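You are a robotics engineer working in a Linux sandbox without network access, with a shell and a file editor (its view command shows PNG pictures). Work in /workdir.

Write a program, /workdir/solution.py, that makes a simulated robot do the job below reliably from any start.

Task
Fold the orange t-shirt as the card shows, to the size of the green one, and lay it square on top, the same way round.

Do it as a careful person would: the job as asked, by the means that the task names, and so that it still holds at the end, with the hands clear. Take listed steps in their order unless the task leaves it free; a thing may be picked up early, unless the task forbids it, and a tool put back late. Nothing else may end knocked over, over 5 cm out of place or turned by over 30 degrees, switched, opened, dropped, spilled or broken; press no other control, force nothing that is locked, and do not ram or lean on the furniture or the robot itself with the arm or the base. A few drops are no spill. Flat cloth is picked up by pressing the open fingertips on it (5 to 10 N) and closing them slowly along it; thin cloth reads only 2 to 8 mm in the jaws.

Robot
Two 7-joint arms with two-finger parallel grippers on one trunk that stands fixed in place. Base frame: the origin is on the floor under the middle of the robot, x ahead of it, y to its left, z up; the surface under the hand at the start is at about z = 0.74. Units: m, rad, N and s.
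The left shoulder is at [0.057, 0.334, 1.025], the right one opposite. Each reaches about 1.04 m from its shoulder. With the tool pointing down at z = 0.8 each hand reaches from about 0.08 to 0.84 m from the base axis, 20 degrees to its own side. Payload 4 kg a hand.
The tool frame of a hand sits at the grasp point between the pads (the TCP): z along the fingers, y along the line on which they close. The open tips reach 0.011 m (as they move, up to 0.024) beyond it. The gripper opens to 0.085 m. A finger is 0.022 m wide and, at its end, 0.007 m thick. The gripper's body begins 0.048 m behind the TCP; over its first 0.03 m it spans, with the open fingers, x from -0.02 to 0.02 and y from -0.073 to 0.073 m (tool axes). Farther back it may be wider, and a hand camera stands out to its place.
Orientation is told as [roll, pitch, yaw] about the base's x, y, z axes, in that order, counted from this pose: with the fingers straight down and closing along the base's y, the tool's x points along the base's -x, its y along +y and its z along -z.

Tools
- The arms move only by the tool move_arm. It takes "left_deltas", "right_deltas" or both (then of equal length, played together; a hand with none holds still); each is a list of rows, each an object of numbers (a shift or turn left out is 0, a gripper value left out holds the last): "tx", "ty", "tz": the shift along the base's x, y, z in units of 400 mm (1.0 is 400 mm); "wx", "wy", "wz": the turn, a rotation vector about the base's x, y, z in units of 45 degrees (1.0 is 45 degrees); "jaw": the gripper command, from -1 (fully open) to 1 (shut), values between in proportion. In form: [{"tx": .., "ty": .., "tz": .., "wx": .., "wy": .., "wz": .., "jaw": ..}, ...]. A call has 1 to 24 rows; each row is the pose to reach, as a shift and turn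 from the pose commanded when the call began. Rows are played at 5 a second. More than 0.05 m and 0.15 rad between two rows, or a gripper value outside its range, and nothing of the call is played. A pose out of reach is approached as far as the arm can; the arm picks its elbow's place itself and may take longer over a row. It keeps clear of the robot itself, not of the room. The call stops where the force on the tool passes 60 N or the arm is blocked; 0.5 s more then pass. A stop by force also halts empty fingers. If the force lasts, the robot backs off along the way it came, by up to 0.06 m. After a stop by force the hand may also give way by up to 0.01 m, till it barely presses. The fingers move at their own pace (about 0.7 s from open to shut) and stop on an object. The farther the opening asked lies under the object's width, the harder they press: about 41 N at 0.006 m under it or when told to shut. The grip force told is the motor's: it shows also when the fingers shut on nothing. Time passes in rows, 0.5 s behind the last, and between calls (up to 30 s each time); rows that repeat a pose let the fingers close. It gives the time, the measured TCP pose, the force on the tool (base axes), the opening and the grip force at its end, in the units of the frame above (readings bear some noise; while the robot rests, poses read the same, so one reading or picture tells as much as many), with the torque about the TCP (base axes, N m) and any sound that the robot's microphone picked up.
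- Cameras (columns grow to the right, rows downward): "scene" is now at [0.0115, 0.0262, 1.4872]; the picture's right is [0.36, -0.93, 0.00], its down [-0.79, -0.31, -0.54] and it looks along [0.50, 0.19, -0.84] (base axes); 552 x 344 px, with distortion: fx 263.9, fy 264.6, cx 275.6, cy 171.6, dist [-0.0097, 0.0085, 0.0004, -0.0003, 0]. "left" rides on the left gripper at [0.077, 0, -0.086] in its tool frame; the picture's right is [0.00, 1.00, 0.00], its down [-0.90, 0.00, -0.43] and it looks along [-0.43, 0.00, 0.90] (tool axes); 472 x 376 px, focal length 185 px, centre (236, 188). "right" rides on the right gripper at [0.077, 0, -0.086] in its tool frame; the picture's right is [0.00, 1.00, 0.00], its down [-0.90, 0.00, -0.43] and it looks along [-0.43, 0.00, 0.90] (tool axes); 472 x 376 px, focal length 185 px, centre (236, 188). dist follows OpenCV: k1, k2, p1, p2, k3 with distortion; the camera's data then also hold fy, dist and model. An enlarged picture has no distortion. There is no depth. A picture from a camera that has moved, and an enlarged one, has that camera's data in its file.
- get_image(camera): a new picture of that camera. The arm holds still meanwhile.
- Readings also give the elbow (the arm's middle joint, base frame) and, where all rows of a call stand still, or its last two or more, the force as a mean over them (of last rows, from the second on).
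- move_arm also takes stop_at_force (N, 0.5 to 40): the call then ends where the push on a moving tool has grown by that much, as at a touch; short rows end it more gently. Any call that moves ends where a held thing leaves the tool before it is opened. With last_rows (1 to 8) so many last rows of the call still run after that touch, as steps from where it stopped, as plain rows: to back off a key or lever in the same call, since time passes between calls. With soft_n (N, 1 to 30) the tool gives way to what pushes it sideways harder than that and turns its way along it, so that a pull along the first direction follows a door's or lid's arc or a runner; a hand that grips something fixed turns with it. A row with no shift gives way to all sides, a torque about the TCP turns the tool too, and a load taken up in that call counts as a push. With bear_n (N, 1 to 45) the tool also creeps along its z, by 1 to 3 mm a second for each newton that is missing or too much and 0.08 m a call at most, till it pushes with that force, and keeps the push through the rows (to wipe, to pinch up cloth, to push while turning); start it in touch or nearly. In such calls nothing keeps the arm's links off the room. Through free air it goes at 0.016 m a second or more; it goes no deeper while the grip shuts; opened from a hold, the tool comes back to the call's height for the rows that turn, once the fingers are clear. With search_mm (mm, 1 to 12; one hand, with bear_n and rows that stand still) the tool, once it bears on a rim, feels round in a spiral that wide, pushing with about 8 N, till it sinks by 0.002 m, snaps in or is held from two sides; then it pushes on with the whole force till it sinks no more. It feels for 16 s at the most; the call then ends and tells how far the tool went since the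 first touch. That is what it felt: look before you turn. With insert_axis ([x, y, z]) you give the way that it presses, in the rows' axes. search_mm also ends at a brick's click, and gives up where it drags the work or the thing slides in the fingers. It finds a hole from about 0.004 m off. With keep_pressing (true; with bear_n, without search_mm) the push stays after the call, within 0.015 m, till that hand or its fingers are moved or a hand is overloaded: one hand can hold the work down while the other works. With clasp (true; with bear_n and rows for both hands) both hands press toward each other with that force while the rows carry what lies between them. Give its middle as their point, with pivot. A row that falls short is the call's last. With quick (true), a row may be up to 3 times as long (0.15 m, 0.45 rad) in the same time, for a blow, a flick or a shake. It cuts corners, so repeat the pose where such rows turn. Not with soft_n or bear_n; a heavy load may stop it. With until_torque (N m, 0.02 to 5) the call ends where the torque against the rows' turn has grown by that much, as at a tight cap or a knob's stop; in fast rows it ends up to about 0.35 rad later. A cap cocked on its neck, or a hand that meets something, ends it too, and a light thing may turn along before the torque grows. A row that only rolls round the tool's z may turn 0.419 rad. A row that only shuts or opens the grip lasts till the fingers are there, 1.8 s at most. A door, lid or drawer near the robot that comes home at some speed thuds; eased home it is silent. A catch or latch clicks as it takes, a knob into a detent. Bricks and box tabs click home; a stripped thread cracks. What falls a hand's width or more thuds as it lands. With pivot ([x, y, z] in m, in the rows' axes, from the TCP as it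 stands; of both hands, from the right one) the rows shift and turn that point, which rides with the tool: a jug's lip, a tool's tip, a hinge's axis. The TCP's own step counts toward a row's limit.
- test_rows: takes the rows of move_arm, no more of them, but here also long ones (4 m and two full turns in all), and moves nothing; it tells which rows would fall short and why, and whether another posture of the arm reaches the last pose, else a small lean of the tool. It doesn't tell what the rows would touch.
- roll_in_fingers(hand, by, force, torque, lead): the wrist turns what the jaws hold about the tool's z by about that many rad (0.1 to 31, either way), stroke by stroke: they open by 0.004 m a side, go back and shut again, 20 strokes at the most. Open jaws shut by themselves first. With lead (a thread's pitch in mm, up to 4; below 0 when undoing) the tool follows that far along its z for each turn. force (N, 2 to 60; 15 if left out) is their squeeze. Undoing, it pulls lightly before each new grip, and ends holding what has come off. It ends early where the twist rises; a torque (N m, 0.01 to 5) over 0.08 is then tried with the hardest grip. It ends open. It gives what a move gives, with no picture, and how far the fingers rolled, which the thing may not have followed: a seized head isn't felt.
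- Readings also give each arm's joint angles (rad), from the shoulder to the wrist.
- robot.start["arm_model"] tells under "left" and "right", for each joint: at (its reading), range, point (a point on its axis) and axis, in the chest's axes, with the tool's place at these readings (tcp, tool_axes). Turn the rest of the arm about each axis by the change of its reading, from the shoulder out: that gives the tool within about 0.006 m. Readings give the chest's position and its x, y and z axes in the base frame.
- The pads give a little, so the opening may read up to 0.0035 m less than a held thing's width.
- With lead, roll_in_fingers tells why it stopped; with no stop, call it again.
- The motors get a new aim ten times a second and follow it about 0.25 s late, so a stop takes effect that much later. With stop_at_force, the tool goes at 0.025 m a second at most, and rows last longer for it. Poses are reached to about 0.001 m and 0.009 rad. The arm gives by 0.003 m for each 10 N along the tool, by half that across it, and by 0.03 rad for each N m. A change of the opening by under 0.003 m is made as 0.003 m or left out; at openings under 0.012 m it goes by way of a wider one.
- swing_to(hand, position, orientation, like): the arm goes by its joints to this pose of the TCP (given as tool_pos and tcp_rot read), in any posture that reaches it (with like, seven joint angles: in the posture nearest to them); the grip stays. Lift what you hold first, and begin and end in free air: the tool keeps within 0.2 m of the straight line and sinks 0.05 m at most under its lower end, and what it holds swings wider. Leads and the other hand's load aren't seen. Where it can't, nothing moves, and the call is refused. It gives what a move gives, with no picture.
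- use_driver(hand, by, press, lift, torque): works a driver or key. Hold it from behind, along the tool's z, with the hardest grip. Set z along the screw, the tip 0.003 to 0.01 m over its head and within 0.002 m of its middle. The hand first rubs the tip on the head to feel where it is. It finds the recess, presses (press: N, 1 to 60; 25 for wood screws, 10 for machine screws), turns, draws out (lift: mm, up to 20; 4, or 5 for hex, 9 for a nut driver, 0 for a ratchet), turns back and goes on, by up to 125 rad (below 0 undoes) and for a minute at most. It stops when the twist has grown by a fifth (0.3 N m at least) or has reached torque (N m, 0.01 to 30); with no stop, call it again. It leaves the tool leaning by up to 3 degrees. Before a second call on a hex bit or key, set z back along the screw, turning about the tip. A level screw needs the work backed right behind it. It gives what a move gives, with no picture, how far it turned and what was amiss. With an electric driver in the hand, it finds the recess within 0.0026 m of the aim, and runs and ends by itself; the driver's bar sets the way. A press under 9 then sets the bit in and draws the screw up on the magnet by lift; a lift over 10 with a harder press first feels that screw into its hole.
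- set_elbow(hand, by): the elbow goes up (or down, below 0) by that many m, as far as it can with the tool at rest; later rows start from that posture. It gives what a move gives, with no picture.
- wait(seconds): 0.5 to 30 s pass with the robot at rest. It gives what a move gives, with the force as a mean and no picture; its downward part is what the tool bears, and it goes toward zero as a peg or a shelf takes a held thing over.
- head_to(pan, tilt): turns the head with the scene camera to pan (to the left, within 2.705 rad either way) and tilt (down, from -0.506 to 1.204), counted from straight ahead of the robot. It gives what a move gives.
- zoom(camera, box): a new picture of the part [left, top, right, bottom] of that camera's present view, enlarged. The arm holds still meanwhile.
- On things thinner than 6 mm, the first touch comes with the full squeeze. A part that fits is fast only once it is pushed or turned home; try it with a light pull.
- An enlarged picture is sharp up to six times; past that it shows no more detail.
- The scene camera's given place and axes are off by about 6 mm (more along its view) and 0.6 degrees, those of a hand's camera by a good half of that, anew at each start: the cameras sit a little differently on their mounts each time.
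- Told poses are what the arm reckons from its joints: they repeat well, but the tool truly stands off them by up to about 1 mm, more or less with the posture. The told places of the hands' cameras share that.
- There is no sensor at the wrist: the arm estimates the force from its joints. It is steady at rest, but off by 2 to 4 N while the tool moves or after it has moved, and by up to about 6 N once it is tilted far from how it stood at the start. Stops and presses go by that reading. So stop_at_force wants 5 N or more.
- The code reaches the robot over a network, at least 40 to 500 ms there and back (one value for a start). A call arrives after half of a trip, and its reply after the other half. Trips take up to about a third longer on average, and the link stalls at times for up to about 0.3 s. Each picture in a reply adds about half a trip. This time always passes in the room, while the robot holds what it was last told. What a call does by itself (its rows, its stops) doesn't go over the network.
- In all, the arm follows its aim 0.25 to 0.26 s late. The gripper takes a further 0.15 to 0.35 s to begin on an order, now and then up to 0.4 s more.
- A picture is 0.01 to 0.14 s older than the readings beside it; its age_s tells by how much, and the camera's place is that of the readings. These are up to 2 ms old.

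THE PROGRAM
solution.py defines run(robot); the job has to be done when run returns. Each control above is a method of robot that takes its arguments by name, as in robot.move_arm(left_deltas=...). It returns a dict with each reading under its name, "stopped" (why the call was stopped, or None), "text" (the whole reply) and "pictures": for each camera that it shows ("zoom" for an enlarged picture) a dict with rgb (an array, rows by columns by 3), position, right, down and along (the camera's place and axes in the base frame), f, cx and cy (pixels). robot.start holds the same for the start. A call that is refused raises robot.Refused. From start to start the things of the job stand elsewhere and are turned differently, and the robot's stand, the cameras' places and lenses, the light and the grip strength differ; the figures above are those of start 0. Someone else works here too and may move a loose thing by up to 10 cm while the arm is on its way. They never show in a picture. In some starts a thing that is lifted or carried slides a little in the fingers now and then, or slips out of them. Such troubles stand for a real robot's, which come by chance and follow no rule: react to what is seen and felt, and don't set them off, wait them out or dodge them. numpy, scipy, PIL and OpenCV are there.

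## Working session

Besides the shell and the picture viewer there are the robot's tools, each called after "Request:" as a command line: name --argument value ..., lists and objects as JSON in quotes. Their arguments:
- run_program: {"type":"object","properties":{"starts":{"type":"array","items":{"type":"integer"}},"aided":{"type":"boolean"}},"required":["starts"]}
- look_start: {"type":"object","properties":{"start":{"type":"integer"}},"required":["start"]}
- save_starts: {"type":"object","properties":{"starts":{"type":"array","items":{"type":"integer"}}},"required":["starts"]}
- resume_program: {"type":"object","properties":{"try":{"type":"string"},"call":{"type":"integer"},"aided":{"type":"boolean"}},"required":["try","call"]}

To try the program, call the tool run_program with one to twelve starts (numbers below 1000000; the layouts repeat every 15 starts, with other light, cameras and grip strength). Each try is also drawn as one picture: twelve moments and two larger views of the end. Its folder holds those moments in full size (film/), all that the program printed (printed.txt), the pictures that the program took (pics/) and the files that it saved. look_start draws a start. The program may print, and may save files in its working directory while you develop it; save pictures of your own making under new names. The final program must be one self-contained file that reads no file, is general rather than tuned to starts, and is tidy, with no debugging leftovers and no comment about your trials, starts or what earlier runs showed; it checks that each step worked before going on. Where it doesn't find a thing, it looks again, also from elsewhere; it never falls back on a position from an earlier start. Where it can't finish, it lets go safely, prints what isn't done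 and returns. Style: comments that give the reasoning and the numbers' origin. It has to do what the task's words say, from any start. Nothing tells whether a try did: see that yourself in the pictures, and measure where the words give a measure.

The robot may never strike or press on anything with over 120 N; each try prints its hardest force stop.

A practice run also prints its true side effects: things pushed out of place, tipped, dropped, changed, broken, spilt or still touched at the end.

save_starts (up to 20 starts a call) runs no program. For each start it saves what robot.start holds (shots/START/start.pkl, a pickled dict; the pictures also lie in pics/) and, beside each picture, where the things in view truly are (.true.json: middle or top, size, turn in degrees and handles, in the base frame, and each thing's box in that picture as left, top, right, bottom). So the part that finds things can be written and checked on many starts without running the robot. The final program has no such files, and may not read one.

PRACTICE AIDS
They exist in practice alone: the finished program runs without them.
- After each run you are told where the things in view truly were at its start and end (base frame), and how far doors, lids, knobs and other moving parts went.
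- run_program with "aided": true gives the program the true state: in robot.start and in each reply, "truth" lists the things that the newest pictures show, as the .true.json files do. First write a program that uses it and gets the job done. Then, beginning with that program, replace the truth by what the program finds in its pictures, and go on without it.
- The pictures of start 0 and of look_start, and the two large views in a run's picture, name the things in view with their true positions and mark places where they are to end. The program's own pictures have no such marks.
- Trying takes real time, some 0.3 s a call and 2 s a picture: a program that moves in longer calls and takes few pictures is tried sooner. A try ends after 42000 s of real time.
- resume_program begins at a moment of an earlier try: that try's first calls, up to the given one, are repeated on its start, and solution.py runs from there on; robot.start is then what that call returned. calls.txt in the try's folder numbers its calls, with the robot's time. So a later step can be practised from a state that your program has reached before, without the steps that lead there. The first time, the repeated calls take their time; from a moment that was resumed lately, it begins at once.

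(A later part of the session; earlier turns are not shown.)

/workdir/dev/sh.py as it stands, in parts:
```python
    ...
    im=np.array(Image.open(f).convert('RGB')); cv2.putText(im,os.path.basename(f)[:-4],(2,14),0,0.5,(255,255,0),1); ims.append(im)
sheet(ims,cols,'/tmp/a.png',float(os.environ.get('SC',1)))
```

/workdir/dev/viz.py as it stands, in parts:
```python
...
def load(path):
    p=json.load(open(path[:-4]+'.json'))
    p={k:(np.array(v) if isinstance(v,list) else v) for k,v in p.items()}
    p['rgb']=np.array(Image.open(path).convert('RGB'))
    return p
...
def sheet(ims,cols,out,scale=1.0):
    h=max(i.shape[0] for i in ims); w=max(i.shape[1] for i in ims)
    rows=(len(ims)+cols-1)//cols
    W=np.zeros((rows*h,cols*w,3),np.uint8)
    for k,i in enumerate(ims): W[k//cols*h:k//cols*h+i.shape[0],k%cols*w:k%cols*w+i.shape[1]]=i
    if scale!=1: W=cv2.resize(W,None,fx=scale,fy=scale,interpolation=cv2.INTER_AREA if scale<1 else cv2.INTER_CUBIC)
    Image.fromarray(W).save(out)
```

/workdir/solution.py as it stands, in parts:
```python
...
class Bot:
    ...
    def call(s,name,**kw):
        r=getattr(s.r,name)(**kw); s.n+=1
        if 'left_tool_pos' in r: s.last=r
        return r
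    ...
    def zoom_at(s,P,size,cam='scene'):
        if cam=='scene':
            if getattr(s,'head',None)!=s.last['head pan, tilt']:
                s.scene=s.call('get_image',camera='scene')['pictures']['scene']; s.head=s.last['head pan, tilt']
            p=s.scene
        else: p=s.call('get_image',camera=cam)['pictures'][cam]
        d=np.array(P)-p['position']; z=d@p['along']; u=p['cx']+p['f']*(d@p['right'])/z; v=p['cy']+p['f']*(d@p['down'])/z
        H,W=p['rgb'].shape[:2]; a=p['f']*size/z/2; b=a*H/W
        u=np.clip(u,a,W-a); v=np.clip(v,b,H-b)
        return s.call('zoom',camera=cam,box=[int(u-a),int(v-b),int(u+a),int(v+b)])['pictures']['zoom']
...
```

```bash
cd /workdir/dev; cat > lib1.py <<'EOF'
import numpy as np, cv2, time
from scipy.spatial.transform import Rotation as Rot
R0=Rot.from_matrix(np.diag([-1.,1,-1]))
HANDS=('left','right'); SIDE={'left':1,'right':-1}
TIP=0.024; WRIST=0.3335; TABLE=0.74
LOG=open('log.txt','w')
def log(*a): print(*a,file=LOG,flush=True)
def up(z): return np.array([0,0,z])
def unit(deg): return np.array([np.cos(np.radians(deg)),np.sin(np.radians(deg)),0])
def ang(v): return np.degrees(np.arctan2(v[1],v[0]))
def ease(t): return t*t*(3-2*t)
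class P:
    def __init__(s,tip,yaw,lean=(0,0),w=None):
        s.tip=np.array(tip,float); s.yaw=float(yaw); s.lean=np.array(lean,float)[:2]; s.w=w
    def rot(s):
        lx,ly=np.radians(s.lean)
        return Rot.from_rotvec([-ly,lx,0])*Rot.from_euler('z',s.yaw,degrees=True)*R0
    def tcp(s): return s.tip-s.rot().apply([0,0,TIP])
    def but(s,d=(0,0,0),**k):
        a=dict(tip=s.tip+d,yaw=s.yaw,lean=s.lean,w=s.w); a.update(k); return P(**a)
    def mix(s,o,t): return P(s.tip+(o.tip-s.tip)*t,s.yaw+(o.yaw-s.yaw)*t,s.lean+(o.lean-s.lean)*t,o.w)
def stretch(h,p): return np.linalg.norm(p.tip-p.rot().apply([0,0,WRIST])-[0.06,0.333*SIDE[h],1.025])
def fit(h,p,along=None,lo=0.262,hi=0.705):
    if along is None:
        along=p.tip-[0.06,0.333*SIDE[h],0]; along=along[:2]/np.linalg.norm(along[:2])
    best=None
    for a in np.arange(0,50,1.):
        for sg in (1,-1):
            q=p.but(lean=p.lean+sg*a*np.array(along[:2])); d=stretch(h,q); e=max(lo-d,d-hi,0)
            if e==0: return q
            if best is None or e<best[0]: best=(e,q)
    return best[1]
def jaw(w): return float(np.clip(1-2*w/0.085,-1,1))
class Bot:
    def __init__(s,robot,yaws=None):
        s.t0=time.time(); s.r=robot; s.last=robot.start; s.n=0; s.cur={}; s.give={h:0 for h in HANDS}; s.truth={}
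        for h in HANDS: s.sync(h,yaws[h] if yaws else 0)
        s.note(robot.start)
    def note(s,r):
        for t in r.get('truth',[]): s.truth[t['name']]=t
    def pos(s,h): return np.array(s.last[h+'_tool_pos'])
    def rot(s,h): return Rot.from_euler('xyz',s.last[h+'_tcp_rot'])*R0
    def sync(s,h,near=None):
        if near is None: near=s.cur[h].yaw
        R=s.rot(h); b=-R.apply([0,0,1]); hz=np.hypot(*b[:2]); lean=b[:2]/max(hz,1e-9)*np.degrees(np.arctan2(hz,b[2]))
        yaw=np.degrees((Rot.from_rotvec(np.radians([lean[1],-lean[0],0]))*R*R0.inv()).as_rotvec()[2])
        s.cur[h]=P(s.pos(h)-b*TIP,near+(yaw-near+180)%360-180,lean)
    def call(s,name,**kw):
        r=getattr(s.r,name)(**kw); s.n+=1
        if 'left_tool_pos' in r: s.last=r
        s.note(r)
        ex=[x for x in r['text'].split('\n') if not x.startswith(('left_','right_','time','chest','head','left joints','right joints'))]
        if ex and name=='move_arm': log('   !!',s.n,ex)
        return r
    def show(s,tag):
        l=s.last
        log('[%d] %-10s t=%.1f wall=%.0f'%(s.n,tag,l['time'],time.time()-s.t0))
        for h in HANDS:
            tip=s.pos(h)+s.rot(h).apply([0,0,TIP])
            log('     ',h[0],np.round(tip,3).tolist(),'err',np.round((tip-s.cur[h].tip)*1e3).tolist(),'F',l[h+'_ft_force'],'w',l[h+'_grip_width'],l[h+'_finger_force'],'q',np.round(l[h+'_joint angles'],1).tolist())
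        T=s.truth['orange t-shirt']; log('      T',T.get('own_corners'),'neck',T.get('neck'),'top',T['top_z'],'c',T['centre'])
    def rows(s,h,poses):
        r0=s.rot(h); p0=s.pos(h)+r0.apply([0,0,s.give[h]]); out=[]
        for p in poses:
            d=(p.tcp()-p0)/0.4; v=(p.rot()*r0.inv()).as_rotvec()/(np.pi/4)
            row=dict(zip(('tx','ty','tz','wx','wy','wz'),map(float,[*d,*v])))
            if p.w is not None: row['jaw']=jaw(p.w)
            out.append(row)
        return out
    def play(s,paths,**kw):
        n=len(next(iter(paths.values())))
        k=-(-n//24); size=-(-n//k)
        for i in range(0,n,size):
            r=s.call('move_arm',**{h+'_deltas':s.rows(h,p[i:i+size]) for h,p in paths.items()},**kw)
            bad=r['stopped'] or 'out of reach' in r['text']
            for h,p in paths.items():
                s.cur[h]=p[i:i+size][-1]; s.give[h]=kw.get('bear_n',0)*0.0003
                if bad or 'bear_n' in kw: s.sync(h)
            if bad: return False
        return True
    def line(s,ways,step=0.04,turn=7.5,cur=None):
        ways={h:(w if isinstance(w,list) else [w]) for h,w in ways.items()}
        cur=dict(cur or s.cur); paths={h:[] for h in ways}
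        for k in range(len(next(iter(ways.values())))):
            n=1
            for h in ways:
                a,b=cur[h],ways[h][k]
                n=max(n,int(np.ceil(np.linalg.norm(a.tcp()-b.tcp())/step)),int(np.ceil(np.hypot(a.yaw-b.yaw,np.linalg.norm(a.lean-b.lean))/turn)))
            for h in ways:
                paths[h]+=[cur[h].mix(ways[h][k],i/n) for i in range(1,n+1)]; cur[h]=ways[h][k]
        return paths
    def go(s,ways,step=0.04,**kw): return s.play(s.line(ways,step),**kw)
    def pic(s,cam): return s.call('get_image',camera=cam)['pictures'][cam]
    def zoom_at(s,Pt,size,cam='scene'):
        if cam=='scene':
            if getattr(s,'head',None)!=s.last['head pan, tilt']:
                s.scene=s.pic('scene'); s.head=s.last['head pan, tilt']
            p=s.scene
        else: p=s.pic(cam)
        d=np.array(Pt)-p['position']; z=d@p['along']; u=p['cx']+p['f']*(d@p['right'])/z; v=p['cy']+p['f']*(d@p['down'])/z
        H,W=p['rgb'].shape[:2]; a=p['f']*size/z/2; b=a*H/W
        u=np.clip(u,a,W-a); v=np.clip(v,b,H-b)
        return s.call('zoom',camera=cam,box=[int(u-a),int(v-b),int(u+a),int(v+b)])['pictures']['zoom']
class Frame:
    """u from hem to neck; v toward V"""
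    def __init__(s,hem,U,V): s.hem=np.array(hem,float); s.U=U; s.V=V
    def __call__(s,u,v,z=0):
        p=s.hem+u*s.U+v*s.V; p[2]=TABLE+z; return p
def join(a,b): return {h:a[h]+b[h] for h in a}
EOF
cat > steps1.py <<'EOF'
DRY=0.0
def pinch(b,G,inward,w,keep=1.0,force=7,n=6):
    """G: poses with the fingers open just over the cloth. The inner finger stays put."""
    paths={h:[g.but(w=w)]*2+[g.but(inward*keep*(w/2-0.002)*i/n,w=w*(1-i/n)) for i in range(1,n+1)] for h,g in G.items()}
    for h in G: paths[h]+=[paths[h][-1]]*2
    return b.play(paths,**({} if DRY else dict(bear_n=force)))
def corner_z(p): return 0.011*np.sin(np.radians(np.linalg.norm(p.lean)))
def frame0(b):
    T=b.truth['orange t-shirt']; oc=np.array(T['own_corners']); hem=(oc[0]+oc[1])/2; U=np.array(T['neck'])-hem; U[2]=0; U/=np.linalg.norm(U)
    V=np.array([U[1],-U[0],0]); return Frame(hem,U,V*np.sign(V[0]))
def reframe(b,S,which=None):
    T=b.truth['orange t-shirt']; oc=np.array(T['own_corners']); nk=np.array(T['neck'])
    if which is None: hem=(oc[0]+oc[1])/2; U=hem*0+unit(ang(nk-hem))
    else:
        c=oc[int(np.argmax(oc[:2]@S.V))]; hand=np.sign(np.cross(S.U,S.V)[2])
        U=unit(ang(nk-c)+hand*np.degrees(np.arctan2(0.1665,0.435)))
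    V=np.cross([0,0,1],U)*np.sign(np.cross(S.U,S.V)[2])
    return Frame(nk-0.435*U,U,V)
def ends(S):
    return ('right','left') if S.U[1]>0 else ('left','right')   # hem hand, sleeve hand
def look(b,S,tag):
    hh,sh=ends(S); yaw=ang(S.V)
    b.go({h:[b.cur[h].but(up(0.05)),fit(h,P(S(u,0,0.24),yaw+90*SIDE[h]))] for h,u in ((hh,0.0),(sh,0.45))}); b.show(tag)
    if not DRY: b.pic('left'); b.pic('right'); b.zoom_at(S(0.22,0),0.75)
def side(b,S,sg,k):
    hh,sh=ends(S); w=k['w']; inward=-sg*S.V; yaw=ang(S.V); am=k['am']
    spot={hh:(k['uh'],0.1665-k['eh']),sh:(k['us'],0.2525-k['es'])}
    G={}
    for h,(u,v) in spot.items():
        g=fit(h,P(S(u,sg*(v-w/2),0.003+DRY),yaw+90*SIDE[h],w=w),along=S.U); G[h]=g.but(up(corner_z(g)))
    b.go({h:[g.but(up(0.06)),g.but(up(0.015)),g] for h,g in G.items()}); b.show('down')
    pinch(b,G,inward,w); b.show('pinch')
    N=k['N']; paths={}
    for h,(u,v) in spot.items():
        r=v-w+0.002-am; paths[h]=[]; ex=k['exh'] if h==hh else k['exs']; ze=k['zh'] if h==hh else k['zs']
        for i in range(1,N+1):
            t=0.5*ease(i/N)+0.5*i/N; th=np.pi*t
            tip=S(u,sg*(am+r*np.cos(th)-ex*t),G[h].tip[2]-TABLE+ze*t+r*k['arc']*np.sin(th))
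            paths[h].append(fit(h,P(tip,G[h].yaw,G[h].lean+inward[:2]*k['lean']*t),lo=0.25,hi=0.72))
    b.play(paths); b.show('over')
    if not DRY: b.pic('left'); b.pic('right')
    E=dict(b.cur); wo=k['wo']
    b.go({h:[E[h].but(up(wo/2*np.sin(np.radians(k['lean']))*0.7),w=wo)]*3+[E[h].but(inward*0.03+up(0.012),w=wo),E[h].but(inward*0.04+up(0.04),w=wo)] for h in HANDS},step=0.015); b.show('open')
def slide(b,S,spots,S2,yaws,force=5,step=0.02):
    """press at spots (u,v) and carry the frame S to S2 about the spots' middle"""
    G={}
    for h,(u,v) in spots.items():
        g=P(S(u,v,0.006+DRY),yaws[h],w=0.0); G[h]=g
    turn=(ang(S2.U)-ang(S.U)+180)%360-180
    mu,mv=np.mean(list(spots.values()),0); c0,c1=S(mu,mv),S2(mu,mv)
    n=int(np.ceil(max(np.linalg.norm(S(*x)-S2(*x)) for x in spots.values())*1.1/step))+2
    paths={}
    for h,g in G.items():
        paths[h]=[]
        for i in range(n+1):
            t=0.5*ease(i/n)+0.5*i/n
            paths[h].append(fit(h,P(c0+(c1-c0)*t+Rot.from_euler('z',turn*t,degrees=True).apply(g.tip-c0),g.yaw+turn*t,w=None)))
    b.go({h:[p[0].but(up(0.06),w=0.0),p[0].but(up(0.015)),p[0]] for h,p in paths.items()}); b.show('on')
    b.play({h:([p[0]]*2+p)[:24] for h,p in paths.items()},**({} if DRY else dict(bear_n=force)))
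    if n+3>24: log('too long',n)
    b.show('slid')
def hem(b,S,k):
    w=k['hw']; yaw=ang(S.U)-180; L=np.cross(S.U,[0,0,1])  # L: robot's left
    G={}
    for h in HANDS:
        g=fit(h,P(S(k['he']+w/2,0,0.004+DRY)+L*SIDE[h]*k['hv'],yaw+90*SIDE[h],L*SIDE[h]*k['apart'],w=w),along=L,hi=0.718); G[h]=g.but(up(corner_z(g)))
    b.go({h:[g.but(up(0.07)),g.but(up(0.02)),g] for h,g in G.items()}); b.show('down')
    pinch(b,G,S.U,w); b.show('pinch')
    u0=k['he']+w-0.002; um=k['hto']/2; r=um-u0; N=22; paths={}
    for h in HANDS:
        paths[h]=[]
        for i in range(1,N+1):
            t=0.5*ease(i/N)+0.5*i/N; th=np.pi*t
            tip=S(um-r*np.cos(th),0,G[h].tip[2]-TABLE+k['hz']*t+k['harc']*np.sin(th))+L*SIDE[h]*k['hv']
            paths[h].append(fit(h,P(tip,G[h].yaw,G[h].lean+S.U[:2]*k['hlean']*t),lo=0.25,hi=0.72))
    b.play(paths); b.show('over')
    if not DRY: b.pic('left'); b.pic('right')
    E=dict(b.cur); wo=0.03
    b.go({h:[E[h].but(up(0.004),w=wo)]*3+[E[h].but(S.U*0.03+up(0.012),w=wo),E[h].but(S.U*0.04+up(0.04),w=wo)] for h in HANDS},step=0.015); b.show('open')
def flip(b,S,k,ua):
    w=k['fw']; yaw=ang(S.U)-180; L=np.cross(S.U,[0,0,1]); G={}
    for h in HANDS:
        G[h]=P(S(ua-k['fe']+w/2,0,0.008+DRY)+L*SIDE[h]*k['fv'],yaw+90*SIDE[h],L*SIDE[h]*k['apart']-S.U*k['flean'],w=w); G[h]=G[h].but(up(corner_z(G[h])))
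    b.go({h:[g.but(up(0.07)),g.but(up(0.03)),g] for h,g in G.items()}); b.show('down')
    pinch(b,G,S.U,w,keep=k['fkeep']); b.show('pinch')
    if not DRY: b.pic('left'); b.pic('right')
    def pair(c,yaw,back):
        F=unit(yaw); Lf=unit(yaw+90)
        return {h:fit(h,P(c+Lf*SIDE[h]*k['fv'],yaw+90*SIDE[h],Lf*SIDE[h]*k['apart']-F*back),along=F if np.linalg.norm(c[:2]-[0.06,0])<0.55 or h=='right' else None,lo=0.255,hi=0.715) for h in HANDS}
    def track(fn,N):
        ps=[fn(0.5*ease(i/N)+0.5*i/N) for i in range(1,N+1)]; return {h:[p[h] for p in ps] for h in HANDS}
    c0=(b.cur['left'].tip+b.cur['right'].tip)/2; Lh=0.215
    b.play(track(lambda t:pair(c0+S.U*Lh*0.6*(1-np.cos(t*np.pi/2))+up((Lh+0.085)*np.sin(t*np.pi/2)),yaw,-k['flean']*(1-t)),16)); b.show('hang')
    c1=(b.cur['left'].tip+b.cur['right'].tip)/2
    if not DRY: b.zoom_at(c1-up(0.12),0.6); b.pic('right')
    g=b.truth['folded green t-shirt']; py=g['yaw']+90; F=unit(py); top=g['foot_top_z'][1]+DRY; C=np.array([*g['centre'][:2],top])
    c2=C+F*(0.1145+k['over'])+up(Lh+0.035)
    b.play(track(lambda t:pair(c1+(c2-c1)*t,yaw+(py-yaw)*t,k['back']*t),22)); b.show('carried')
    if not DRY: b.zoom_at(C+up(0.1),0.6)
    c3=C-F*(0.1145-k['fin'])+up(k['fz'])
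    def lay(t):
        s=1-t; d=(c2-c3)@F; H=c2[2]-c3[2]
        return pair(c3+F*d*(s-k['bow']*s*t)+up(H*(s+k['bow']*s*t)),py,k['back']*s+k['back1']*t)
    b.play(track(lay,18)); b.show('laid')
    if not DRY: b.pic('left'); b.pic('right')
    E=dict(b.cur); wo=0.035
    b.go({h:[E[h].but(w=wo)]*3+[E[h].but(-F*0.02+up(0.012),w=wo),fit(h,E[h].but(-F*0.025+up(0.05),w=wo),lo=0.25)] for h in HANDS},step=0.012); b.show('open')
    b.go({'left':[fit('left',b.cur['left'].but(up(0.08))),P([0.45,0.15,1.0],90)],'right':[fit('right',b.cur['right'].but(up(0.08))),fit('right',P(C+[0,-0.08,0.22],-90))]}); b.show('end')
    if not DRY: b.pic('right'); b.zoom_at(C,0.45)
K=dict(w=0.03,am=0.098,uh=0.02,us=0.338,eh=0.004,es=0.008,N=14,exh=0.0,exs=0.0,zh=0.014,zs=0.010,arc=0.8,lean=30,wo=0.03,
  hw=0.03,he=0.004,hv=0.065,apart=20,hto=0.44,hz=0.02,harc=0.13,hlean=15,
  fw=0.04,fe=0.003,fv=0.068,flean=10,fkeep=1.0,over=0.02,back=25,back1=0,fin=0.018,fz=0.022,bow=0.3)
def pipeline(b,k,upto):
    S=frame0(b)
    b.call('head_to',pan=0.15,tilt=1.05)
    side(b,S,-1,k); look(b,S,'look1')
    if not DRY: S=reframe(b,S,1)
    hh,sh=ends(S); mid=S(0.225,0); U2=np.array([0,np.sign(S.U[1]),0.]); S2=Frame(np.array([0.40,mid[1],0])-0.225*U2,U2,unit(0))
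    slide(b,S,{hh:(0.07,-0.07),sh:(0.36,-0.07)},S2,{h:ang(S.V)+90*SIDE[h] for h in HANDS})
    b.go({h:b.cur[h].but(up(0.05)) for h in HANDS})
    S=S2 if DRY else reframe(b,S2,1)
    side(b,S,1,k); look(b,S,'look2')
    if upto==2: return
    if not DRY: S=reframe(b,S)
    edge=0.27 if frame0.x>0.56 else 0.22
    turn=np.sign(S.U[1]); S2=Frame([edge+0.47,k.get('yc',0.08),0],unit(180),unit(90*turn))
    slide(b,S,{hh:(0.05,0),sh:(0.405,0)},S2,{h:(ang(S.V)+90*SIDE[h] if SIDE[h]*turn>0 else ang(S.V)+90*SIDE[h]) -(45*turn if SIDE[h]*turn<0 else 0) for h in HANDS},step=0.025)
    b.go({h:b.cur[h].but(up(0.10)) for h in HANDS})
    # out to the sides before the hands line up
    b.go({h:[fit(h,b.cur[h].but([0,0.16*SIDE[h],0.04])),fit(h,P(S2(0.2,0,0.24)+[0,0.16*SIDE[h],0],90*SIDE[h]))] for h in HANDS}); b.show('look3')
    if not DRY: b.pic('left'); b.pic('right'); b.zoom_at(S2(0.22,0),0.8)
    S=S2 if DRY else reframe(b,S2)
    hem(b,S,k)
    b.go({h:fit(h,P(S(0.28,0,0.2)+[0,0.16*SIDE[h],0],90*SIDE[h])) for h in HANDS}); b.show('look4')
    if not DRY: b.pic('left'); b.pic('right'); b.zoom_at(S(0.33,0),0.5)
    if upto==3: return
    if not DRY: b.call('head_to',pan=-0.3,tilt=1.05)
    flip(b,S,k,k['hto']/2+0.006)
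def run(robot):
    global DRY
    key=str((robot.start['pictures']['scene']['f'],robot.start['left_tool_pos'][0]))
    v=VARS[key]; k=dict(K,**v); DRY=k.get('dry',0); log(v)
    b=Bot(robot); frame0.x=b.truth['orange t-shirt']['centre'][0]
    if 'folded green t-shirt' not in b.truth: b.call('head_to',pan=0,tilt=1.0); b.pic('scene')
    try: pipeline(b,k,k.get('upto',9))
    except robot.Refused as e: log('REFUSED',e); print('refused')
EOF
cat > mk.py <<'EOF'
import pickle,sys
def make(files,vars_):
    V={}
    for s,v in vars_.items():
        st=pickle.load(open(f'/workdir/shots/{s}/start.pkl','rb'))
        V[str((st['pictures']['scene']['f'],st['left_tool_pos'][0]))]=v
    assert len(V)==len(vars_)
    open('/workdir/solution.py','w').write(''.join(open('/workdir/dev/'+f).read() for f in files)+'\nVARS='+repr(V)+'\n')
    print(list(vars_))
EOF
python3 - <<'EOF'
from mk import make
D=dict(dry=0.05)
make(['lib1.py','steps1.py'],{2:D,6:D,3:D,8:D,5:D,
 0:dict(upto=2),15:dict(upto=2,lean=0),30:dict(upto=2,lean=50,zh=0.016,zs=0.012),45:dict(upto=2,w=0.024,eh=0.002,es=0.006),
 60:dict(upto=2,exh=0.008,exs=0.0,eh=-0.003,es=0.002),75:dict(upto=2,us=0.315,es=0.02),90:dict(upto=2,arc=0.55,uh=0.05)})
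EOF
cat > fake.py <<'EOF'
# kinematic stand-in for the robot: checks row limits and runs the code paths
import pickle,json,runpy,sys,numpy as np,os
from scipy.spatial.transform import Rotation as Rot
R0=Rot.from_matrix(np.diag([-1.,1,-1]))
class Refused(Exception): pass
class Fake:
    Refused=Refused
    def __init__(s,n):
        s.start=pickle.load(open(f'/workdir/shots/{n}/start.pkl','rb'))
        s.start['truth']=sum([json.load(open(f'/workdir/shots/{n}/pics/000_{c}.true.json'))['things'] for c in ('scene','left','right')],[])
        s.st=dict(s.start); s.st['text']=''; s.trace=[]
    def move_arm(s,**kw):
        s.st=dict(s.st)
        for h in ('left','right'):
            rows=kw.get(h+'_deltas')
            if not rows: continue
            assert 1<=len(rows)<=24
            pd=np.zeros(3); pr=Rot.identity()
            for i,r in enumerate(rows):
                d=np.array([r.get(k,0) for k in('tx','ty','tz')])*.4; R=Rot.from_rotvec(np.array([r.get(k,0) for k in('wx','wy','wz')])*np.pi/4)
                if np.linalg.norm(d-pd)>0.05 or (R*pr.inv()).magnitude()>0.15: raise Refused(f'{h} row {i} of {len(rows)} {np.linalg.norm(d-pd)} {(R*pr.inv()).magnitude()}')
                pd,pr=d,R
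            s.st[h+'_tool_pos']=(np.array(s.st[h+'_tool_pos'])+pd).tolist()
            s.st[h+'_tcp_rot']=(pr*Rot.from_euler('xyz',s.st[h+'_tcp_rot'])).as_euler('xyz').tolist(); n=len(rows)
        s.st['time']+=n*0.2+0.7
        return s.st
    def head_to(s,**k): return s.st
    def get_image(s,camera): return s.st
    def zoom(s,**k): return dict(s.st,pictures={'zoom':None})
if __name__=='__main__':
    os.chdir('/tmp')
    for n in sys.argv[1:]:
        f=Fake(int(n)); runpy.run_path('/workdir/solution.py')['run'](f); print(n,f.st['time'],open('log.txt').read().split('\n')[-2][:100])
EOF
python3 fake.py 2 6 3 8 5 0 15 30 45 60 75 90
```

```text
[2, 6, 3, 8, 5, 0, 15, 30, 45, 60, 75, 90]
2 85.7       T [[0.408, 0.431, 0.742], [0.74, 0.44, 0.742], [0.836, 0.096, 0.743], [0.331, 0.082, 0.743]] n
6 84.7       T [[0.717, 0.001, 0.742], [0.386, -0.03, 0.742], [0.267, 0.306, 0.743], [0.77, 0.354, 0.743]] 
3 85.5       T [[0.388, 0.351, 0.742], [0.719, 0.317, 0.742], [0.769, -0.037, 0.743], [0.267, 0.015, 0.743]
8 85.1       T [[0.707, -0.108, 0.742], [0.374, -0.123, 0.742], [0.272, 0.219, 0.743], [0.777, 0.242, 0.743
5 84.89999999999999       T [[0.697, -0.115, 0.742], [0.364, -0.116, 0.742], [0.277, 0.23, 0.743], [0.782, 0.232, 0.743]
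0 35.5       T [[0.715, -0.101, 0.742], [0.383, -0.129, 0.742], [0.268, 0.209, 0.743], [0.771, 0.252, 0.743
15 35.5       T [[0.715, -0.101, 0.742], [0.383, -0.129, 0.742], [0.268, 0.209, 0.743], [0.771, 0.252, 0.743
30 36.300000000000004       T [[0.715, -0.101, 0.742], [0.383, -0.129, 0.742], [0.268, 0.209, 0.743], [0.771, 0.252, 0.743
45 35.5       T [[0.715, -0.101, 0.742], [0.383, -0.129, 0.742], [0.268, 0.209, 0.743], [0.771, 0.252, 0.743
60 35.5       T [[0.715, -0.101, 0.742], [0.383, -0.129, 0.742], [0.268, 0.209, 0.743], [0.771, 0.252, 0.743
75 35.9       T [[0.715, -0.101, 0.742], [0.383, -0.129, 0.742], [0.268, 0.209, 0.743], [0.771, 0.252, 0.743
90 35.5       T [[0.715, -0.101, 0.742], [0.383, -0.129, 0.742], [0.268, 0.209, 0.743], [0.771, 0.252, 0.743
```

Request:
run_program --starts '[0,15,30,45,60,75,90,2,6,3,8,5]' --aided true

```text
start 0: the program ran to its end; ended at 52 s after 25 calls; force stops 0; side effects: none; picture: runs/006_start0/film.png
truly, at the start (base frame, m): orange t-shirt middle [0.53, 0.116, 0.742], its own corners (two of the hem, then the upper outer ends) [[0.715, -0.101, 0.742], [0.383, -0.129, 0.742], [0.268, 0.209, 0.743], [0.771, 0.252, 0.743]], the middle of its top edge [0.512, 0.318, 0.742], 100% lying open; folded green t-shirt middle [0.492, -0.331, 0.78], turned -72.0 degrees; folded blue t-shirt middle [0.49, -0.325, 0.759], turned -75.0 degrees; pile board middle [0.489, -0.329, 0.744], turned -74.0 degrees; folding card middle [0.787, -0.369, 0.873], turned -86.0 degrees
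truly, at the end (base frame, m): orange t-shirt middle [0.409, 0.111, 0.747], its own corners (two of the hem, then the upper outer ends) [[0.444, -0.12, 0.758], [0.357, -0.113, 0.763], [0.479, 0.209, 0.754], [0.389, 0.217, 0.766]], the middle of its top edge [0.414, 0.313, 0.742], 51% lying open; folded green t-shirt middle [0.492, -0.331, 0.78], turned -72.0 degrees; folded blue t-shirt middle [0.49, -0.325, 0.759], turned -75.0 degrees; pile board middle [0.489, -0.329, 0.744], turned -74.0 degrees

start 15: the program ran to its end; ended at 35 s after 25 calls; force stops 0; side effects: none; picture: runs/006_start15/film.png
truly, at the start (base frame, m): orange t-shirt middle [0.53, 0.116, 0.742], its own corners (two of the hem, then the upper outer ends) [[0.715, -0.101, 0.742], [0.383, -0.129, 0.742], [0.268, 0.209, 0.743], [0.771, 0.252, 0.743]], the middle of its top edge [0.512, 0.318, 0.742], 100% lying open; folded green t-shirt middle [0.492, -0.331, 0.78], turned -72.0 degrees; folded blue t-shirt middle [0.49, -0.325, 0.759], turned -75.0 degrees; pile board middle [0.489, -0.329, 0.744], turned -74.0 degrees; folding card middle [0.787, -0.369, 0.873], turned -86.0 degrees
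truly, at the end (base frame, m): orange t-shirt middle [0.408, 0.11, 0.748], its own corners (two of the hem, then the upper outer ends) [[0.449, -0.118, 0.764], [0.357, -0.112, 0.766], [0.433, 0.205, 0.761], [0.39, 0.224, 0.763]], the middle of its top edge [0.419, 0.311, 0.742], 52% lying open; folded green t-shirt middle [0.492, -0.331, 0.78], turned -72.0 degrees; folded blue t-shirt middle [0.49, -0.325, 0.759], turned -75.0 degrees; pile board middle [0.489, -0.329, 0.744], turned -74.0 degrees

start 30: the program ran to its end; ended at 5 s after 3 calls; force stops 0; side effects: none; picture: runs/006_start30/film.png
truly, at the start (base frame, m): orange t-shirt middle [0.53, 0.116, 0.742], its own corners (two of the hem, then the upper outer ends) [[0.715, -0.101, 0.742], [0.383, -0.129, 0.742], [0.268, 0.209, 0.743], [0.771, 0.252, 0.743]], the middle of its top edge [0.512, 0.318, 0.742], 100% lying open; folded green t-shirt middle [0.492, -0.331, 0.78], turned -72.0 degrees; folded blue t-shirt middle [0.49, -0.325, 0.759], turned -75.0 degrees; pile board middle [0.489, -0.329, 0.744], turned -74.0 degrees; folding card middle [0.787, -0.369, 0.873], turned -86.0 degrees; white washing tub middle [0.895, 0.03, 0.785], turned -95.0 degrees
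truly, at the end (base frame, m): orange t-shirt middle [0.53, 0.116, 0.742], its own corners (two of the hem, then the upper outer ends) [[0.715, -0.101, 0.742], [0.383, -0.129, 0.742], [0.268, 0.209, 0.743], [0.771, 0.252, 0.743]], the middle of its top edge [0.512, 0.318, 0.742], 100% lying open; folded green t-shirt middle [0.492, -0.331, 0.78], turned -72.0 degrees; folded blue t-shirt middle [0.49, -0.325, 0.759], turned -75.0 degrees; pile board middle [0.489, -0.329, 0.744], turned -74.0 degrees; folding card middle [0.787, -0.369, 0.873], turned -86.0 degrees
refused

start 45: the program ran to its end; ended at 38 s after 25 calls; force stops 0; side effects: none; picture: runs/006_start45/film.png
truly, at the start (base frame, m): orange t-shirt middle [0.53, 0.116, 0.742], its own corners (two of the hem, then the upper outer ends) [[0.715, -0.101, 0.742], [0.383, -0.129, 0.742], [0.268, 0.209, 0.743], [0.771, 0.252, 0.743]], the middle of its top edge [0.512, 0.318, 0.742], 100% lying open; folded green t-shirt middle [0.492, -0.331, 0.78], turned -72.0 degrees; folded blue t-shirt middle [0.49, -0.325, 0.759], turned -75.0 degrees; pile board middle [0.489, -0.329, 0.744], turned -74.0 degrees; folding card middle [0.787, -0.369, 0.873], turned -86.0 degrees
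truly, at the end (base frame, m): orange t-shirt middle [0.408, 0.113, 0.747], its own corners (two of the hem, then the upper outer ends) [[0.441, -0.117, 0.759], [0.368, -0.115, 0.758], [0.432, 0.194, 0.757], [0.389, 0.2, 0.77]], the middle of its top edge [0.41, 0.315, 0.742], 56% lying open; folded green t-shirt middle [0.492, -0.331, 0.78], turned -72.0 degrees; folded blue t-shirt middle [0.49, -0.325, 0.759], turned -75.0 degrees; pile board middle [0.489, -0.329, 0.744], turned -74.0 degrees

start 60: the program ran to its end; ended at 43 s after 25 calls; force stops 0; side effects: none; picture: runs/006_start60/film.png
truly, at the start (base frame, m): orange t-shirt middle [0.53, 0.116, 0.742], its own corners (two of the hem, then the upper outer ends) [[0.715, -0.101, 0.742], [0.383, -0.129, 0.742], [0.268, 0.209, 0.743], [0.771, 0.252, 0.743]], the middle of its top edge [0.512, 0.318, 0.742], 100% lying open; folded green t-shirt middle [0.492, -0.331, 0.78], turned -72.0 degrees; folded blue t-shirt middle [0.49, -0.325, 0.759], turned -75.0 degrees; pile board middle [0.489, -0.329, 0.744], turned -74.0 degrees
truly, at the end (base frame, m): orange t-shirt middle [0.407, 0.112, 0.747], its own corners (two of the hem, then the upper outer ends) [[0.429, -0.117, 0.759], [0.371, -0.113, 0.755], [0.442, 0.22, 0.757], [0.353, 0.224, 0.761]], the middle of its top edge [0.41, 0.314, 0.742], 52% lying open; folded green t-shirt middle [0.492, -0.331, 0.78], turned -72.0 degrees; folded blue t-shirt middle [0.49, -0.325, 0.759], turned -75.0 degrees; pile board middle [0.489, -0.329, 0.744], turned -74.0 degrees

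start 75: the program ran to its end; ended at 38 s after 25 calls; force stops 0; side effects: none; picture: runs/006_start75/film.png
truly, at the start (base frame, m): orange t-shirt middle [0.53, 0.116, 0.742], its own corners (two of the hem, then the upper outer ends) [[0.715, -0.101, 0.742], [0.383, -0.129, 0.742], [0.268, 0.209, 0.743], [0.771, 0.252, 0.743]], the middle of its top edge [0.512, 0.318, 0.742], 100% lying open; folded green t-shirt middle [0.492, -0.331, 0.78], turned -72.0 degrees; folded blue t-shirt middle [0.49, -0.325, 0.759], turned -75.0 degrees; pile board middle [0.489, -0.329, 0.744], turned -74.0 degrees
truly, at the end (base frame, m): orange t-shirt middle [0.411, 0.112, 0.747], its own corners (two of the hem, then the upper outer ends) [[0.452, -0.116, 0.756], [0.378, -0.116, 0.757], [0.409, 0.215, 0.749], [0.42, 0.221, 0.767]], the middle of its top edge [0.412, 0.314, 0.742], 52% lying open; folded green t-shirt middle [0.492, -0.331, 0.78], turned -72.0 degrees; folded blue t-shirt middle [0.49, -0.325, 0.759], turned -75.0 degrees; pile board middle [0.489, -0.329, 0.744], turned -74.0 degrees

start 90: the program ran to its end; ended at 47 s after 25 calls; force stops 0; side effects: none; picture: runs/006_start90/film.png
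truly, at the start (base frame, m): orange t-shirt middle [0.529, 0.116, 0.742], its own corners (two of the hem, then the upper outer ends) [[0.715, -0.101, 0.742], [0.383, -0.129, 0.742], [0.268, 0.209, 0.743], [0.771, 0.252, 0.743]], the middle of its top edge [0.512, 0.318, 0.742], 100% lying open; folded green t-shirt middle [0.492, -0.331, 0.78], turned -72.0 degrees; folded blue t-shirt middle [0.491, -0.324, 0.759], turned -75.0 degrees; pile board middle [0.489, -0.329, 0.744], turned -74.0 degrees; folding card middle [0.787, -0.369, 0.873], turned -86.0 degrees; white washing tub middle [0.895, 0.03, 0.785], turned -95.0 degrees
truly, at the end (base frame, m): orange t-shirt middle [0.412, 0.108, 0.747], its own corners (two of the hem, then the upper outer ends) [[0.445, -0.116, 0.757], [0.374, -0.115, 0.758], [0.445, 0.206, 0.758], [0.402, 0.214, 0.756]], the middle of its top edge [0.413, 0.31, 0.742], 54% lying open; folded green t-shirt middle [0.492, -0.331, 0.78], turned -72.0 degrees; folded blue t-shirt middle [0.491, -0.324, 0.759], turned -75.0 degrees; pile board middle [0.489, -0.329, 0.744], turned -74.0 degrees

start 2: the program ran to its end; ended at 4 s after 3 calls; force stops 0; side effects: none; picture: runs/006_start2/film.png
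truly, at the start (base frame, m): orange t-shirt middle [0.58, 0.203, 0.742], its own corners (two of the hem, then the upper outer ends) [[0.408, 0.431, 0.742], [0.74, 0.44, 0.742], [0.836, 0.096, 0.743], [0.331, 0.082, 0.743]], the middle of its top edge [0.586, 0.001, 0.742], 100% lying open; folded green t-shirt middle [0.486, -0.223, 0.78], turned -106.0 degrees; folded blue t-shirt middle [0.484, -0.22, 0.759], turned -109.0 degrees; pile board middle [0.484, -0.22, 0.744], turned -107.0 degrees
truly, at the end (base frame, m): orange t-shirt middle [0.58, 0.203, 0.742], its own corners (two of the hem, then the upper outer ends) [[0.408, 0.431, 0.742], [0.74, 0.44, 0.742], [0.836, 0.096, 0.743], [0.331, 0.082, 0.743]], the middle of its top edge [0.586, 0.001, 0.742], 100% lying open; folded green t-shirt middle [0.486, -0.223, 0.78], turned -106.0 degrees; folded blue t-shirt middle [0.484, -0.22, 0.759], turned -109.0 degrees; pile board middle [0.484, -0.22, 0.744], turned -107.0 degrees
refused

start 6: the program ran to its end; ended at 4 s after 3 calls; force stops 0; side effects: none; picture: runs/006_start6/film.png
truly, at the start (base frame, m): orange t-shirt middle [0.529, 0.216, 0.742], its own corners (two of the hem, then the upper outer ends) [[0.717, 0.001, 0.742], [0.386, -0.03, 0.742], [0.267, 0.306, 0.743], [0.77, 0.354, 0.743]], the middle of its top edge [0.51, 0.418, 0.742], 100% lying open; folded green t-shirt middle [0.382, -0.214, 0.78], turned -93.0 degrees; folded blue t-shirt middle [0.38, -0.214, 0.759], turned -95.0 degrees; pile board middle [0.379, -0.211, 0.744], turned -94.0 degrees
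truly, at the end (base frame, m): orange t-shirt middle [0.529, 0.216, 0.742], its own corners (two of the hem, then the upper outer ends) [[0.717, 0.001, 0.742], [0.386, -0.03, 0.742], [0.267, 0.306, 0.743], [0.77, 0.354, 0.743]], the middle of its top edge [0.51, 0.418, 0.742], 100% lying open; folded green t-shirt middle [0.382, -0.214, 0.78], turned -93.0 degrees; folded blue t-shirt middle [0.38, -0.214, 0.759], turned -95.0 degrees; pile board middle [0.379, -0.211, 0.744], turned -94.0 degrees
refused

start 3: the program ran to its end; ended at 91 s after 30 calls; force stops 0; side effects: none; picture: runs/006_start3/film.png
truly, at the start (base frame, m): orange t-shirt middle [0.529, 0.103, 0.742], its own corners (two of the hem, then the upper outer ends) [[0.388, 0.351, 0.742], [0.719, 0.317, 0.742], [0.769, -0.037, 0.743], [0.267, 0.015, 0.743]], the middle of its top edge [0.509, -0.098, 0.742], 100% lying open; folded green t-shirt middle [0.474, -0.307, 0.78], turned -63.0 degrees; folded blue t-shirt middle [0.47, -0.308, 0.759], turned -66.0 degrees; pile board middle [0.47, -0.306, 0.744], turned -64.0 degrees
truly, at the end (base frame, m): orange t-shirt middle [0.529, 0.103, 0.742], its own corners (two of the hem, then the upper outer ends) [[0.388, 0.351, 0.742], [0.719, 0.317, 0.742], [0.769, -0.037, 0.743], [0.267, 0.015, 0.743]], the middle of its top edge [0.509, -0.098, 0.742], 100% lying open; folded green t-shirt middle [0.474, -0.307, 0.78], turned -63.0 degrees; folded blue t-shirt middle [0.47, -0.308, 0.759], turned -66.0 degrees; pile board middle [0.47, -0.306, 0.744], turned -64.0 degrees; folding card middle [0.777, -0.351, 0.873], turned -87.0 degrees

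start 8: the program ran to its end; ended at 96 s after 30 calls; force stops 0; side effects: none; picture: runs/006_start8/film.png
truly, at the start (base frame, m): orange t-shirt middle [0.53, 0.116, 0.742], its own corners (two of the hem, then the upper outer ends) [[0.707, -0.108, 0.742], [0.374, -0.123, 0.742], [0.272, 0.219, 0.743], [0.777, 0.242, 0.743]], the middle of its top edge [0.52, 0.318, 0.742], 100% lying open; folded green t-shirt middle [0.473, -0.371, 0.78], turned -77.0 degrees; folded blue t-shirt middle [0.472, -0.362, 0.759], turned -80.0 degrees; pile board middle [0.469, -0.369, 0.744], turned -79.0 degrees; folding card middle [0.757, -0.362, 0.873], turned -91.0 degrees
truly, at the end (base frame, m): orange t-shirt middle [0.53, 0.116, 0.742], its own corners (two of the hem, then the upper outer ends) [[0.707, -0.108, 0.742], [0.374, -0.123, 0.742], [0.272, 0.219, 0.743], [0.777, 0.242, 0.743]], the middle of its top edge [0.52, 0.318, 0.742], 100% lying open; folded green t-shirt middle [0.473, -0.371, 0.78], turned -77.0 degrees; folded blue t-shirt middle [0.472, -0.362, 0.759], turned -80.0 degrees; pile board middle [0.469, -0.369, 0.744], turned -79.0 degrees; folding card middle [0.757, -0.362, 0.873], turned -91.0 degrees

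start 5: the program ran to its end; ended at 104 s after 30 calls; force stops 0; side effects: none; picture: runs/006_start5/film.png
truly, at the start (base frame, m): orange t-shirt middle [0.53, 0.116, 0.742], its own corners (two of the hem, then the upper outer ends) [[0.697, -0.115, 0.742], [0.364, -0.116, 0.742], [0.277, 0.23, 0.743], [0.782, 0.232, 0.743]], the middle of its top edge [0.529, 0.319, 0.742], 100% lying open; folded green t-shirt middle [0.417, -0.373, 0.78], turned -101.0 degrees; folded blue t-shirt middle [0.415, -0.373, 0.759], turned -104.0 degrees; pile board middle [0.414, -0.369, 0.744], turned -102.0 degrees
truly, at the end (base frame, m): orange t-shirt middle [0.53, 0.116, 0.742], its own corners (two of the hem, then the upper outer ends) [[0.697, -0.115, 0.742], [0.364, -0.116, 0.742], [0.277, 0.23, 0.743], [0.782, 0.232, 0.743]], the middle of its top edge [0.529, 0.319, 0.742], 100% lying open; folded green t-shirt middle [0.417, -0.373, 0.78], turned -101.0 degrees; folded blue t-shirt middle [0.415, -0.373, 0.759], turned -104.0 degrees; pile board middle [0.414, -0.369, 0.744], turned -102.0 degrees
```

```bash
cd /workdir; for d in $(ls -dtr runs/* | tail -12); do echo $d $(stat -c %y $d | cut -c12-19) $(grep '^\[' $d/log.txt | tail -1); grep -E '!!|REF|too' $d/log.txt | cut -c1-230 | head -8; done
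```

```text
runs/006_start6 06:39:37 [2] down t=4.3 wall=12
   !! 2 ['left hand out of reach, approached as far as the arm can: row 11 (row 11: the arm would meet the other arm; short by 0.007 m and 0.035 rad)']
REFUSED row 1 steps farther than a row can; nothing moved
runs/006_start30 06:39:37 [2] down t=4.2 wall=11
   !! 2 ['left hand out of reach, approached as far as the arm can: row 10 (row 10: joint 6, 7 at its end (1 is at the shoulder); short by 0.011 m and 0.052 rad)']
REFUSED row 1 steps farther than a row can; nothing moved
runs/006_start2 06:39:38 [2] down t=3.8 wall=10
   !! 2 ['left hand out of reach, approached as far as the arm can: row 10 (row 10: the arm would meet the other arm; short by 0.008 m and 0.07 rad)', 'right hand out of reach, approached as far as the arm can: row 10 (row 10: the
REFUSED row 1 steps farther than a row can; nothing moved
runs/006_start3 06:44:21 [30] end t=90.9 wall=293
   !! 5 ['right hand out of reach, approached as far as the arm can: row 6 (row 6: joint 6 at its end (1 is at the shoulder); short by 0.012 m and 0.0 rad)']
   !! 6 ['right hand out of reach, approached as far as the arm can: row 1 (row 1: joint 6 at its end (1 is at the shoulder); short by 0.013 m and 0.0 rad)']
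   !! 13 ['left hand out of reach, approached as far as the arm can: row 4 (row 4: joint 4 at its end (1 is at the shoulder); short by 0.004 m and 0.0 rad)']
runs/006_start8 06:44:57 [30] end t=95.9 wall=329
runs/006_start5 06:45:57 [30] end t=103.5 wall=349
runs/006_start15 06:53:12 [22] look2 t=35.0 wall=786
runs/006_start75 06:53:38 [22] look2 t=37.5 wall=814
   !! 21 ['left hand out of reach, approached as far as the arm can: row 4 (row 4: joint 4 at its end (1 is at the shoulder); short by 0.008 m and 0.0 rad)']
runs/006_start45 06:54:19 [22] look2 t=37.4 wall=850
   !! 21 ['left hand out of reach, approached as far as the arm can: row 4 (row 4: joint 4 at its end (1 is at the shoulder); short by 0.005 m and 0.0 rad)']
runs/006_start90 06:55:10 [22] look2 t=45.3 wall=903
   !! 21 ['left hand out of reach, approached as far as the arm can: row 4 (row 4: joint 1, 4 at its end (1 is at the shoulder); short by 0.011 m and 0.0 rad)']
runs/006_start0 06:55:57 [22] look2 t=50.0 wall=986
   !! 21 ['left hand out of reach, approached as far as the arm can: row 6 (row 6: joint 4 at its end (1 is at the shoulder); short by 0.008 m and 0.0 rad)']
   !! 22 ['left hand out of reach, approached as far as the arm can: row 7 (row 7: joint 6, 7 at its end (1 is at the shoulder); short by 0.024 m and 0.035 rad)']
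runs/006_start60 06:57:11 [22] look2 t=43.0 wall=1024
   !! 21 ['left hand out of reach, approached as far as the arm can: row 6 (row 6: joint 4 at its end (1 is at the shoulder); short by 0.009 m and 0.0 rad)']
   !! 22 ['left hand out of reach, approached as far as the arm can: row 7 (row 7: joint 6, 7 at its end (1 is at the shoulder); short by 0.024 m and 0.035 rad)']
```

```bash
cd /workdir/dev; cat > cmp.py <<'EOF'
import sys
from viz import *
# usage: cmp.py runprefix starts cols idx... : idx like zoom:-1 left:2
pre=sys.argv[1]; ims=[]
for s in sys.argv[2].split(','):
    for spec in sys.argv[4:]:
        cam,i=spec.split(':')
        fs=[f for f in sorted(glob.glob(f'../runs/{pre}_start{s}/pics/*_{cam}.png')) if not os.path.basename(f).startswith('000')]
        try: f=fs[int(i)]
        except IndexError: ims.append(np.zeros((10,10,3),np.uint8)); continue
        im=np.array(Image.open(f).convert('RGB')); cv2.putText(im,f'{s} '+os.path.basename(f)[:-4],(2,14),0,0.5,(255,255,0),1); ims.append(im)
sheet(ims,int(sys.argv[3]),'/tmp/a.png',float(os.environ.get('SC',1)))
EOF
python3 cmp.py 006 0,15,45,60,75,90 3 zoom:0 zoom:1 left:3; cut -c1-200 ../runs/006_start60/log.txt | grep -v '^      T' | head -60
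```

```text
{'upto': 2, 'exh': 0.008, 'exs': 0.0, 'eh': -0.003, 'es': 0.002}
[2] down       t=5.2 wall=32
      l [0.286, 0.201, 0.743] err [0.0, -0.0, -0.0] F [0.5, -1.2, -0.3] w 0.03 0.0 q [0.4, 0.5, -0.2, 2.5, 0.7, 0.2, 0.3]
      r [0.393, -0.108, 0.743] err [0.0, -0.0, -0.0] F [0.0, -0.1, 2.8] w 0.0297 0.0 q [0.6, 0.7, -0.0, 2.0, 0.1, 0.5, 1.0]
[3] pinch      t=7.8 wall=122
      l [0.298, 0.203, 0.742] err [0.0, 0.0, 0.0] F [-1.8, 0.7, 8.4] w 0.0023 28.9 q [0.3, 0.6, -0.2, 2.4, 0.6, 0.2, 0.3]
      r [0.406, -0.106, 0.742] err [0.0, 0.0, 0.0] F [-2.2, 0.5, 6.7] w 0.0033 29.2 q [0.5, 0.7, -0.0, 2.0, 0.1, 0.5, 1.0]
[4] over       t=11.2 wall=322
      l [0.547, 0.224, 0.752] err [1.0, -0.0, -1.0] F [0.7, 0.0, 1.1] w 0.0023 28.8 q [-0.1, 1.2, -0.5, 0.9, 0.3, 1.6, 1.1]
      r [0.5, -0.1, 0.755] err [-1.0, -1.0, -2.0] F [2.2, -0.8, 3.3] w 0.0033 28.6 q [0.3, 1.1, -0.1, 1.0, -0.0, 1.5, 1.3]
[7] open       t=13.8 wall=416
      l [0.586, 0.228, 0.792] err [-0.0, 1.0, -1.0] F [-0.9, 0.0, -1.6] w 0.0304 0.0 q [-0.0, 1.3, -0.5, 0.6, 0.3, 1.8, 1.2]
      r [0.541, -0.095, 0.798] err [0.0, 0.0, 1.0] F [1.3, 0.2, -3.3] w 0.03 0.0 q [0.3, 1.2, -0.1, 0.7, -0.0, 1.8, 1.2]
[8] look1      t=16.1 wall=422
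      l [0.51, 0.334, 0.981] err [-0.0, 0.0, 1.0] F [0.2, 0.8, -0.5] w 0.0304 0.1 q [-0.5, 0.5, -0.7, 1.5, 0.3, 1.3, 1.2]
      r [0.549, -0.115, 0.98] err [-0.0, -0.0, -0.0] F [-1.1, -0.1, 0.1] w 0.03 0.1 q [0.3, 0.6, -0.1, 1.2, 0.1, 1.4, 1.2]
[13] on         t=19.1 wall=445
      l [0.444, 0.235, 0.746] err [0.0, -0.0, 0.0] F [0.2, 0.2, -0.2] w 0.0 21.1 q [-0.1, 0.7, -0.4, 2.0, 0.6, 0.5, 0.7]
      r [0.471, -0.054, 0.746] err [1.0, 0.0, 0.0] F [-0.9, 0.7, 2.0] w 0.0 22.3 q [0.5, 0.8, -0.1, 1.7, 0.1, 0.7, 1.0]
[14] slid       t=22.3 wall=534
      l [0.331, 0.241, 0.744] err [0.0, 0.0, 0.0] F [0.8, -1.0, 6.3] w 0.0 21.2 q [0.1, 0.6, -0.3, 2.4, 0.7, 0.3, 0.6]
      r [0.33, -0.048, 0.744] err [0.0, 0.0, 0.0] F [1.6, 0.2, 4.4] w 0.0 22.2 q [0.8, 0.6, -0.1, 2.0, 0.1, 0.4, 0.7]
[16] down       t=26.1 wall=572
      l [0.636, 0.221, 0.743] err [0.0, -0.0, 0.0] F [-0.3, 0.3, -0.4] w 0.03 0.1 q [-0.1, 1.0, -0.5, 1.3, 0.5, 1.0, 1.0]
      r [0.559, -0.097, 0.744] err [1.0, 1.0, 1.0] F [2.1, -1.2, 0.3] w 0.03 0.1 q [0.4, 0.9, -0.1, 1.4, 0.1, 0.8, 1.1]
[17] pinch      t=28.7 wall=652
      l [0.626, 0.221, 0.742] err [0.0, 0.0, 0.0] F [1.9, 0.5, 7.3] w 0.004 7.3 q [-0.1, 1.0, -0.5, 1.3, 0.5, 0.9, 1.0]
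      r [0.547, -0.097, 0.742] err [0.0, 0.0, 0.0] F [3.1, 0.3, 5.1] w 0.0043 7.1 q [0.4, 0.9, -0.1, 1.5, 0.1, 0.8, 1.1]
[18] over       t=32.8 wall=860
      l [0.371, 0.219, 0.75] err [-3.0, 1.0, -3.0] F [0.6, 1.2, 2.1] w 0.004 6.0 q [1.1, 0.7, 0.7, 2.5, 0.9, -0.2, 0.1]
      r [0.448, -0.1, 0.753] err [-3.0, -1.0, -4.0] F [-2.1, -0.8, -0.2] w 0.0043 5.9 q [1.3, 0.8, 0.6, 2.3, 0.2, -0.2, 0.5]
   !! 21 ['left hand out of reach, approached as far as the arm can: row 6 (row 6: joint 4 at its end (1 is at the shoulder); short by 0.009 m and 0.0 rad)']
[21] open       t=39.8 wall=1006
      l [0.354, 0.218, 0.763] err [0.0, 0.0, 0.0] F [-1.4, -0.9, -0.6] w 0.03 0.1 q [0.0, 0.7, -0.8, 2.5, -1.4, -0.8, 2.3]
      r [0.42, -0.098, 0.769] err [0.0, 0.0, 0.0] F [-0.8, -0.1, -2.1] w 0.0304 0.0 q [1.4, 0.7, 0.7, 2.4, 0.2, -0.2, 0.5]
   !! 22 ['left hand out of reach, approached as far as the arm can: row 7 (row 7: joint 6, 7 at its end (1 is at the shoulder); short by 0.024 m and 0.035 rad)']
[22] look2      t=43.0 wall=1024
      l [0.386, 0.299, 0.933] err [0.0, 0.0, 0.0] F [-0.5, -0.7, -1.1] w 0.03 0.1 q [-0.6, 1.3, -2.2, 2.1, -2.0, -2.0, 3.1]
      r [0.408, -0.116, 0.954] err [0.0, 0.0, 0.0] F [-1.2, 1.1, -0.3] w 0.0304 0.0 q [0.9, 0.3, 0.4, 1.8, -0.1, 1.0, 1.1]
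```

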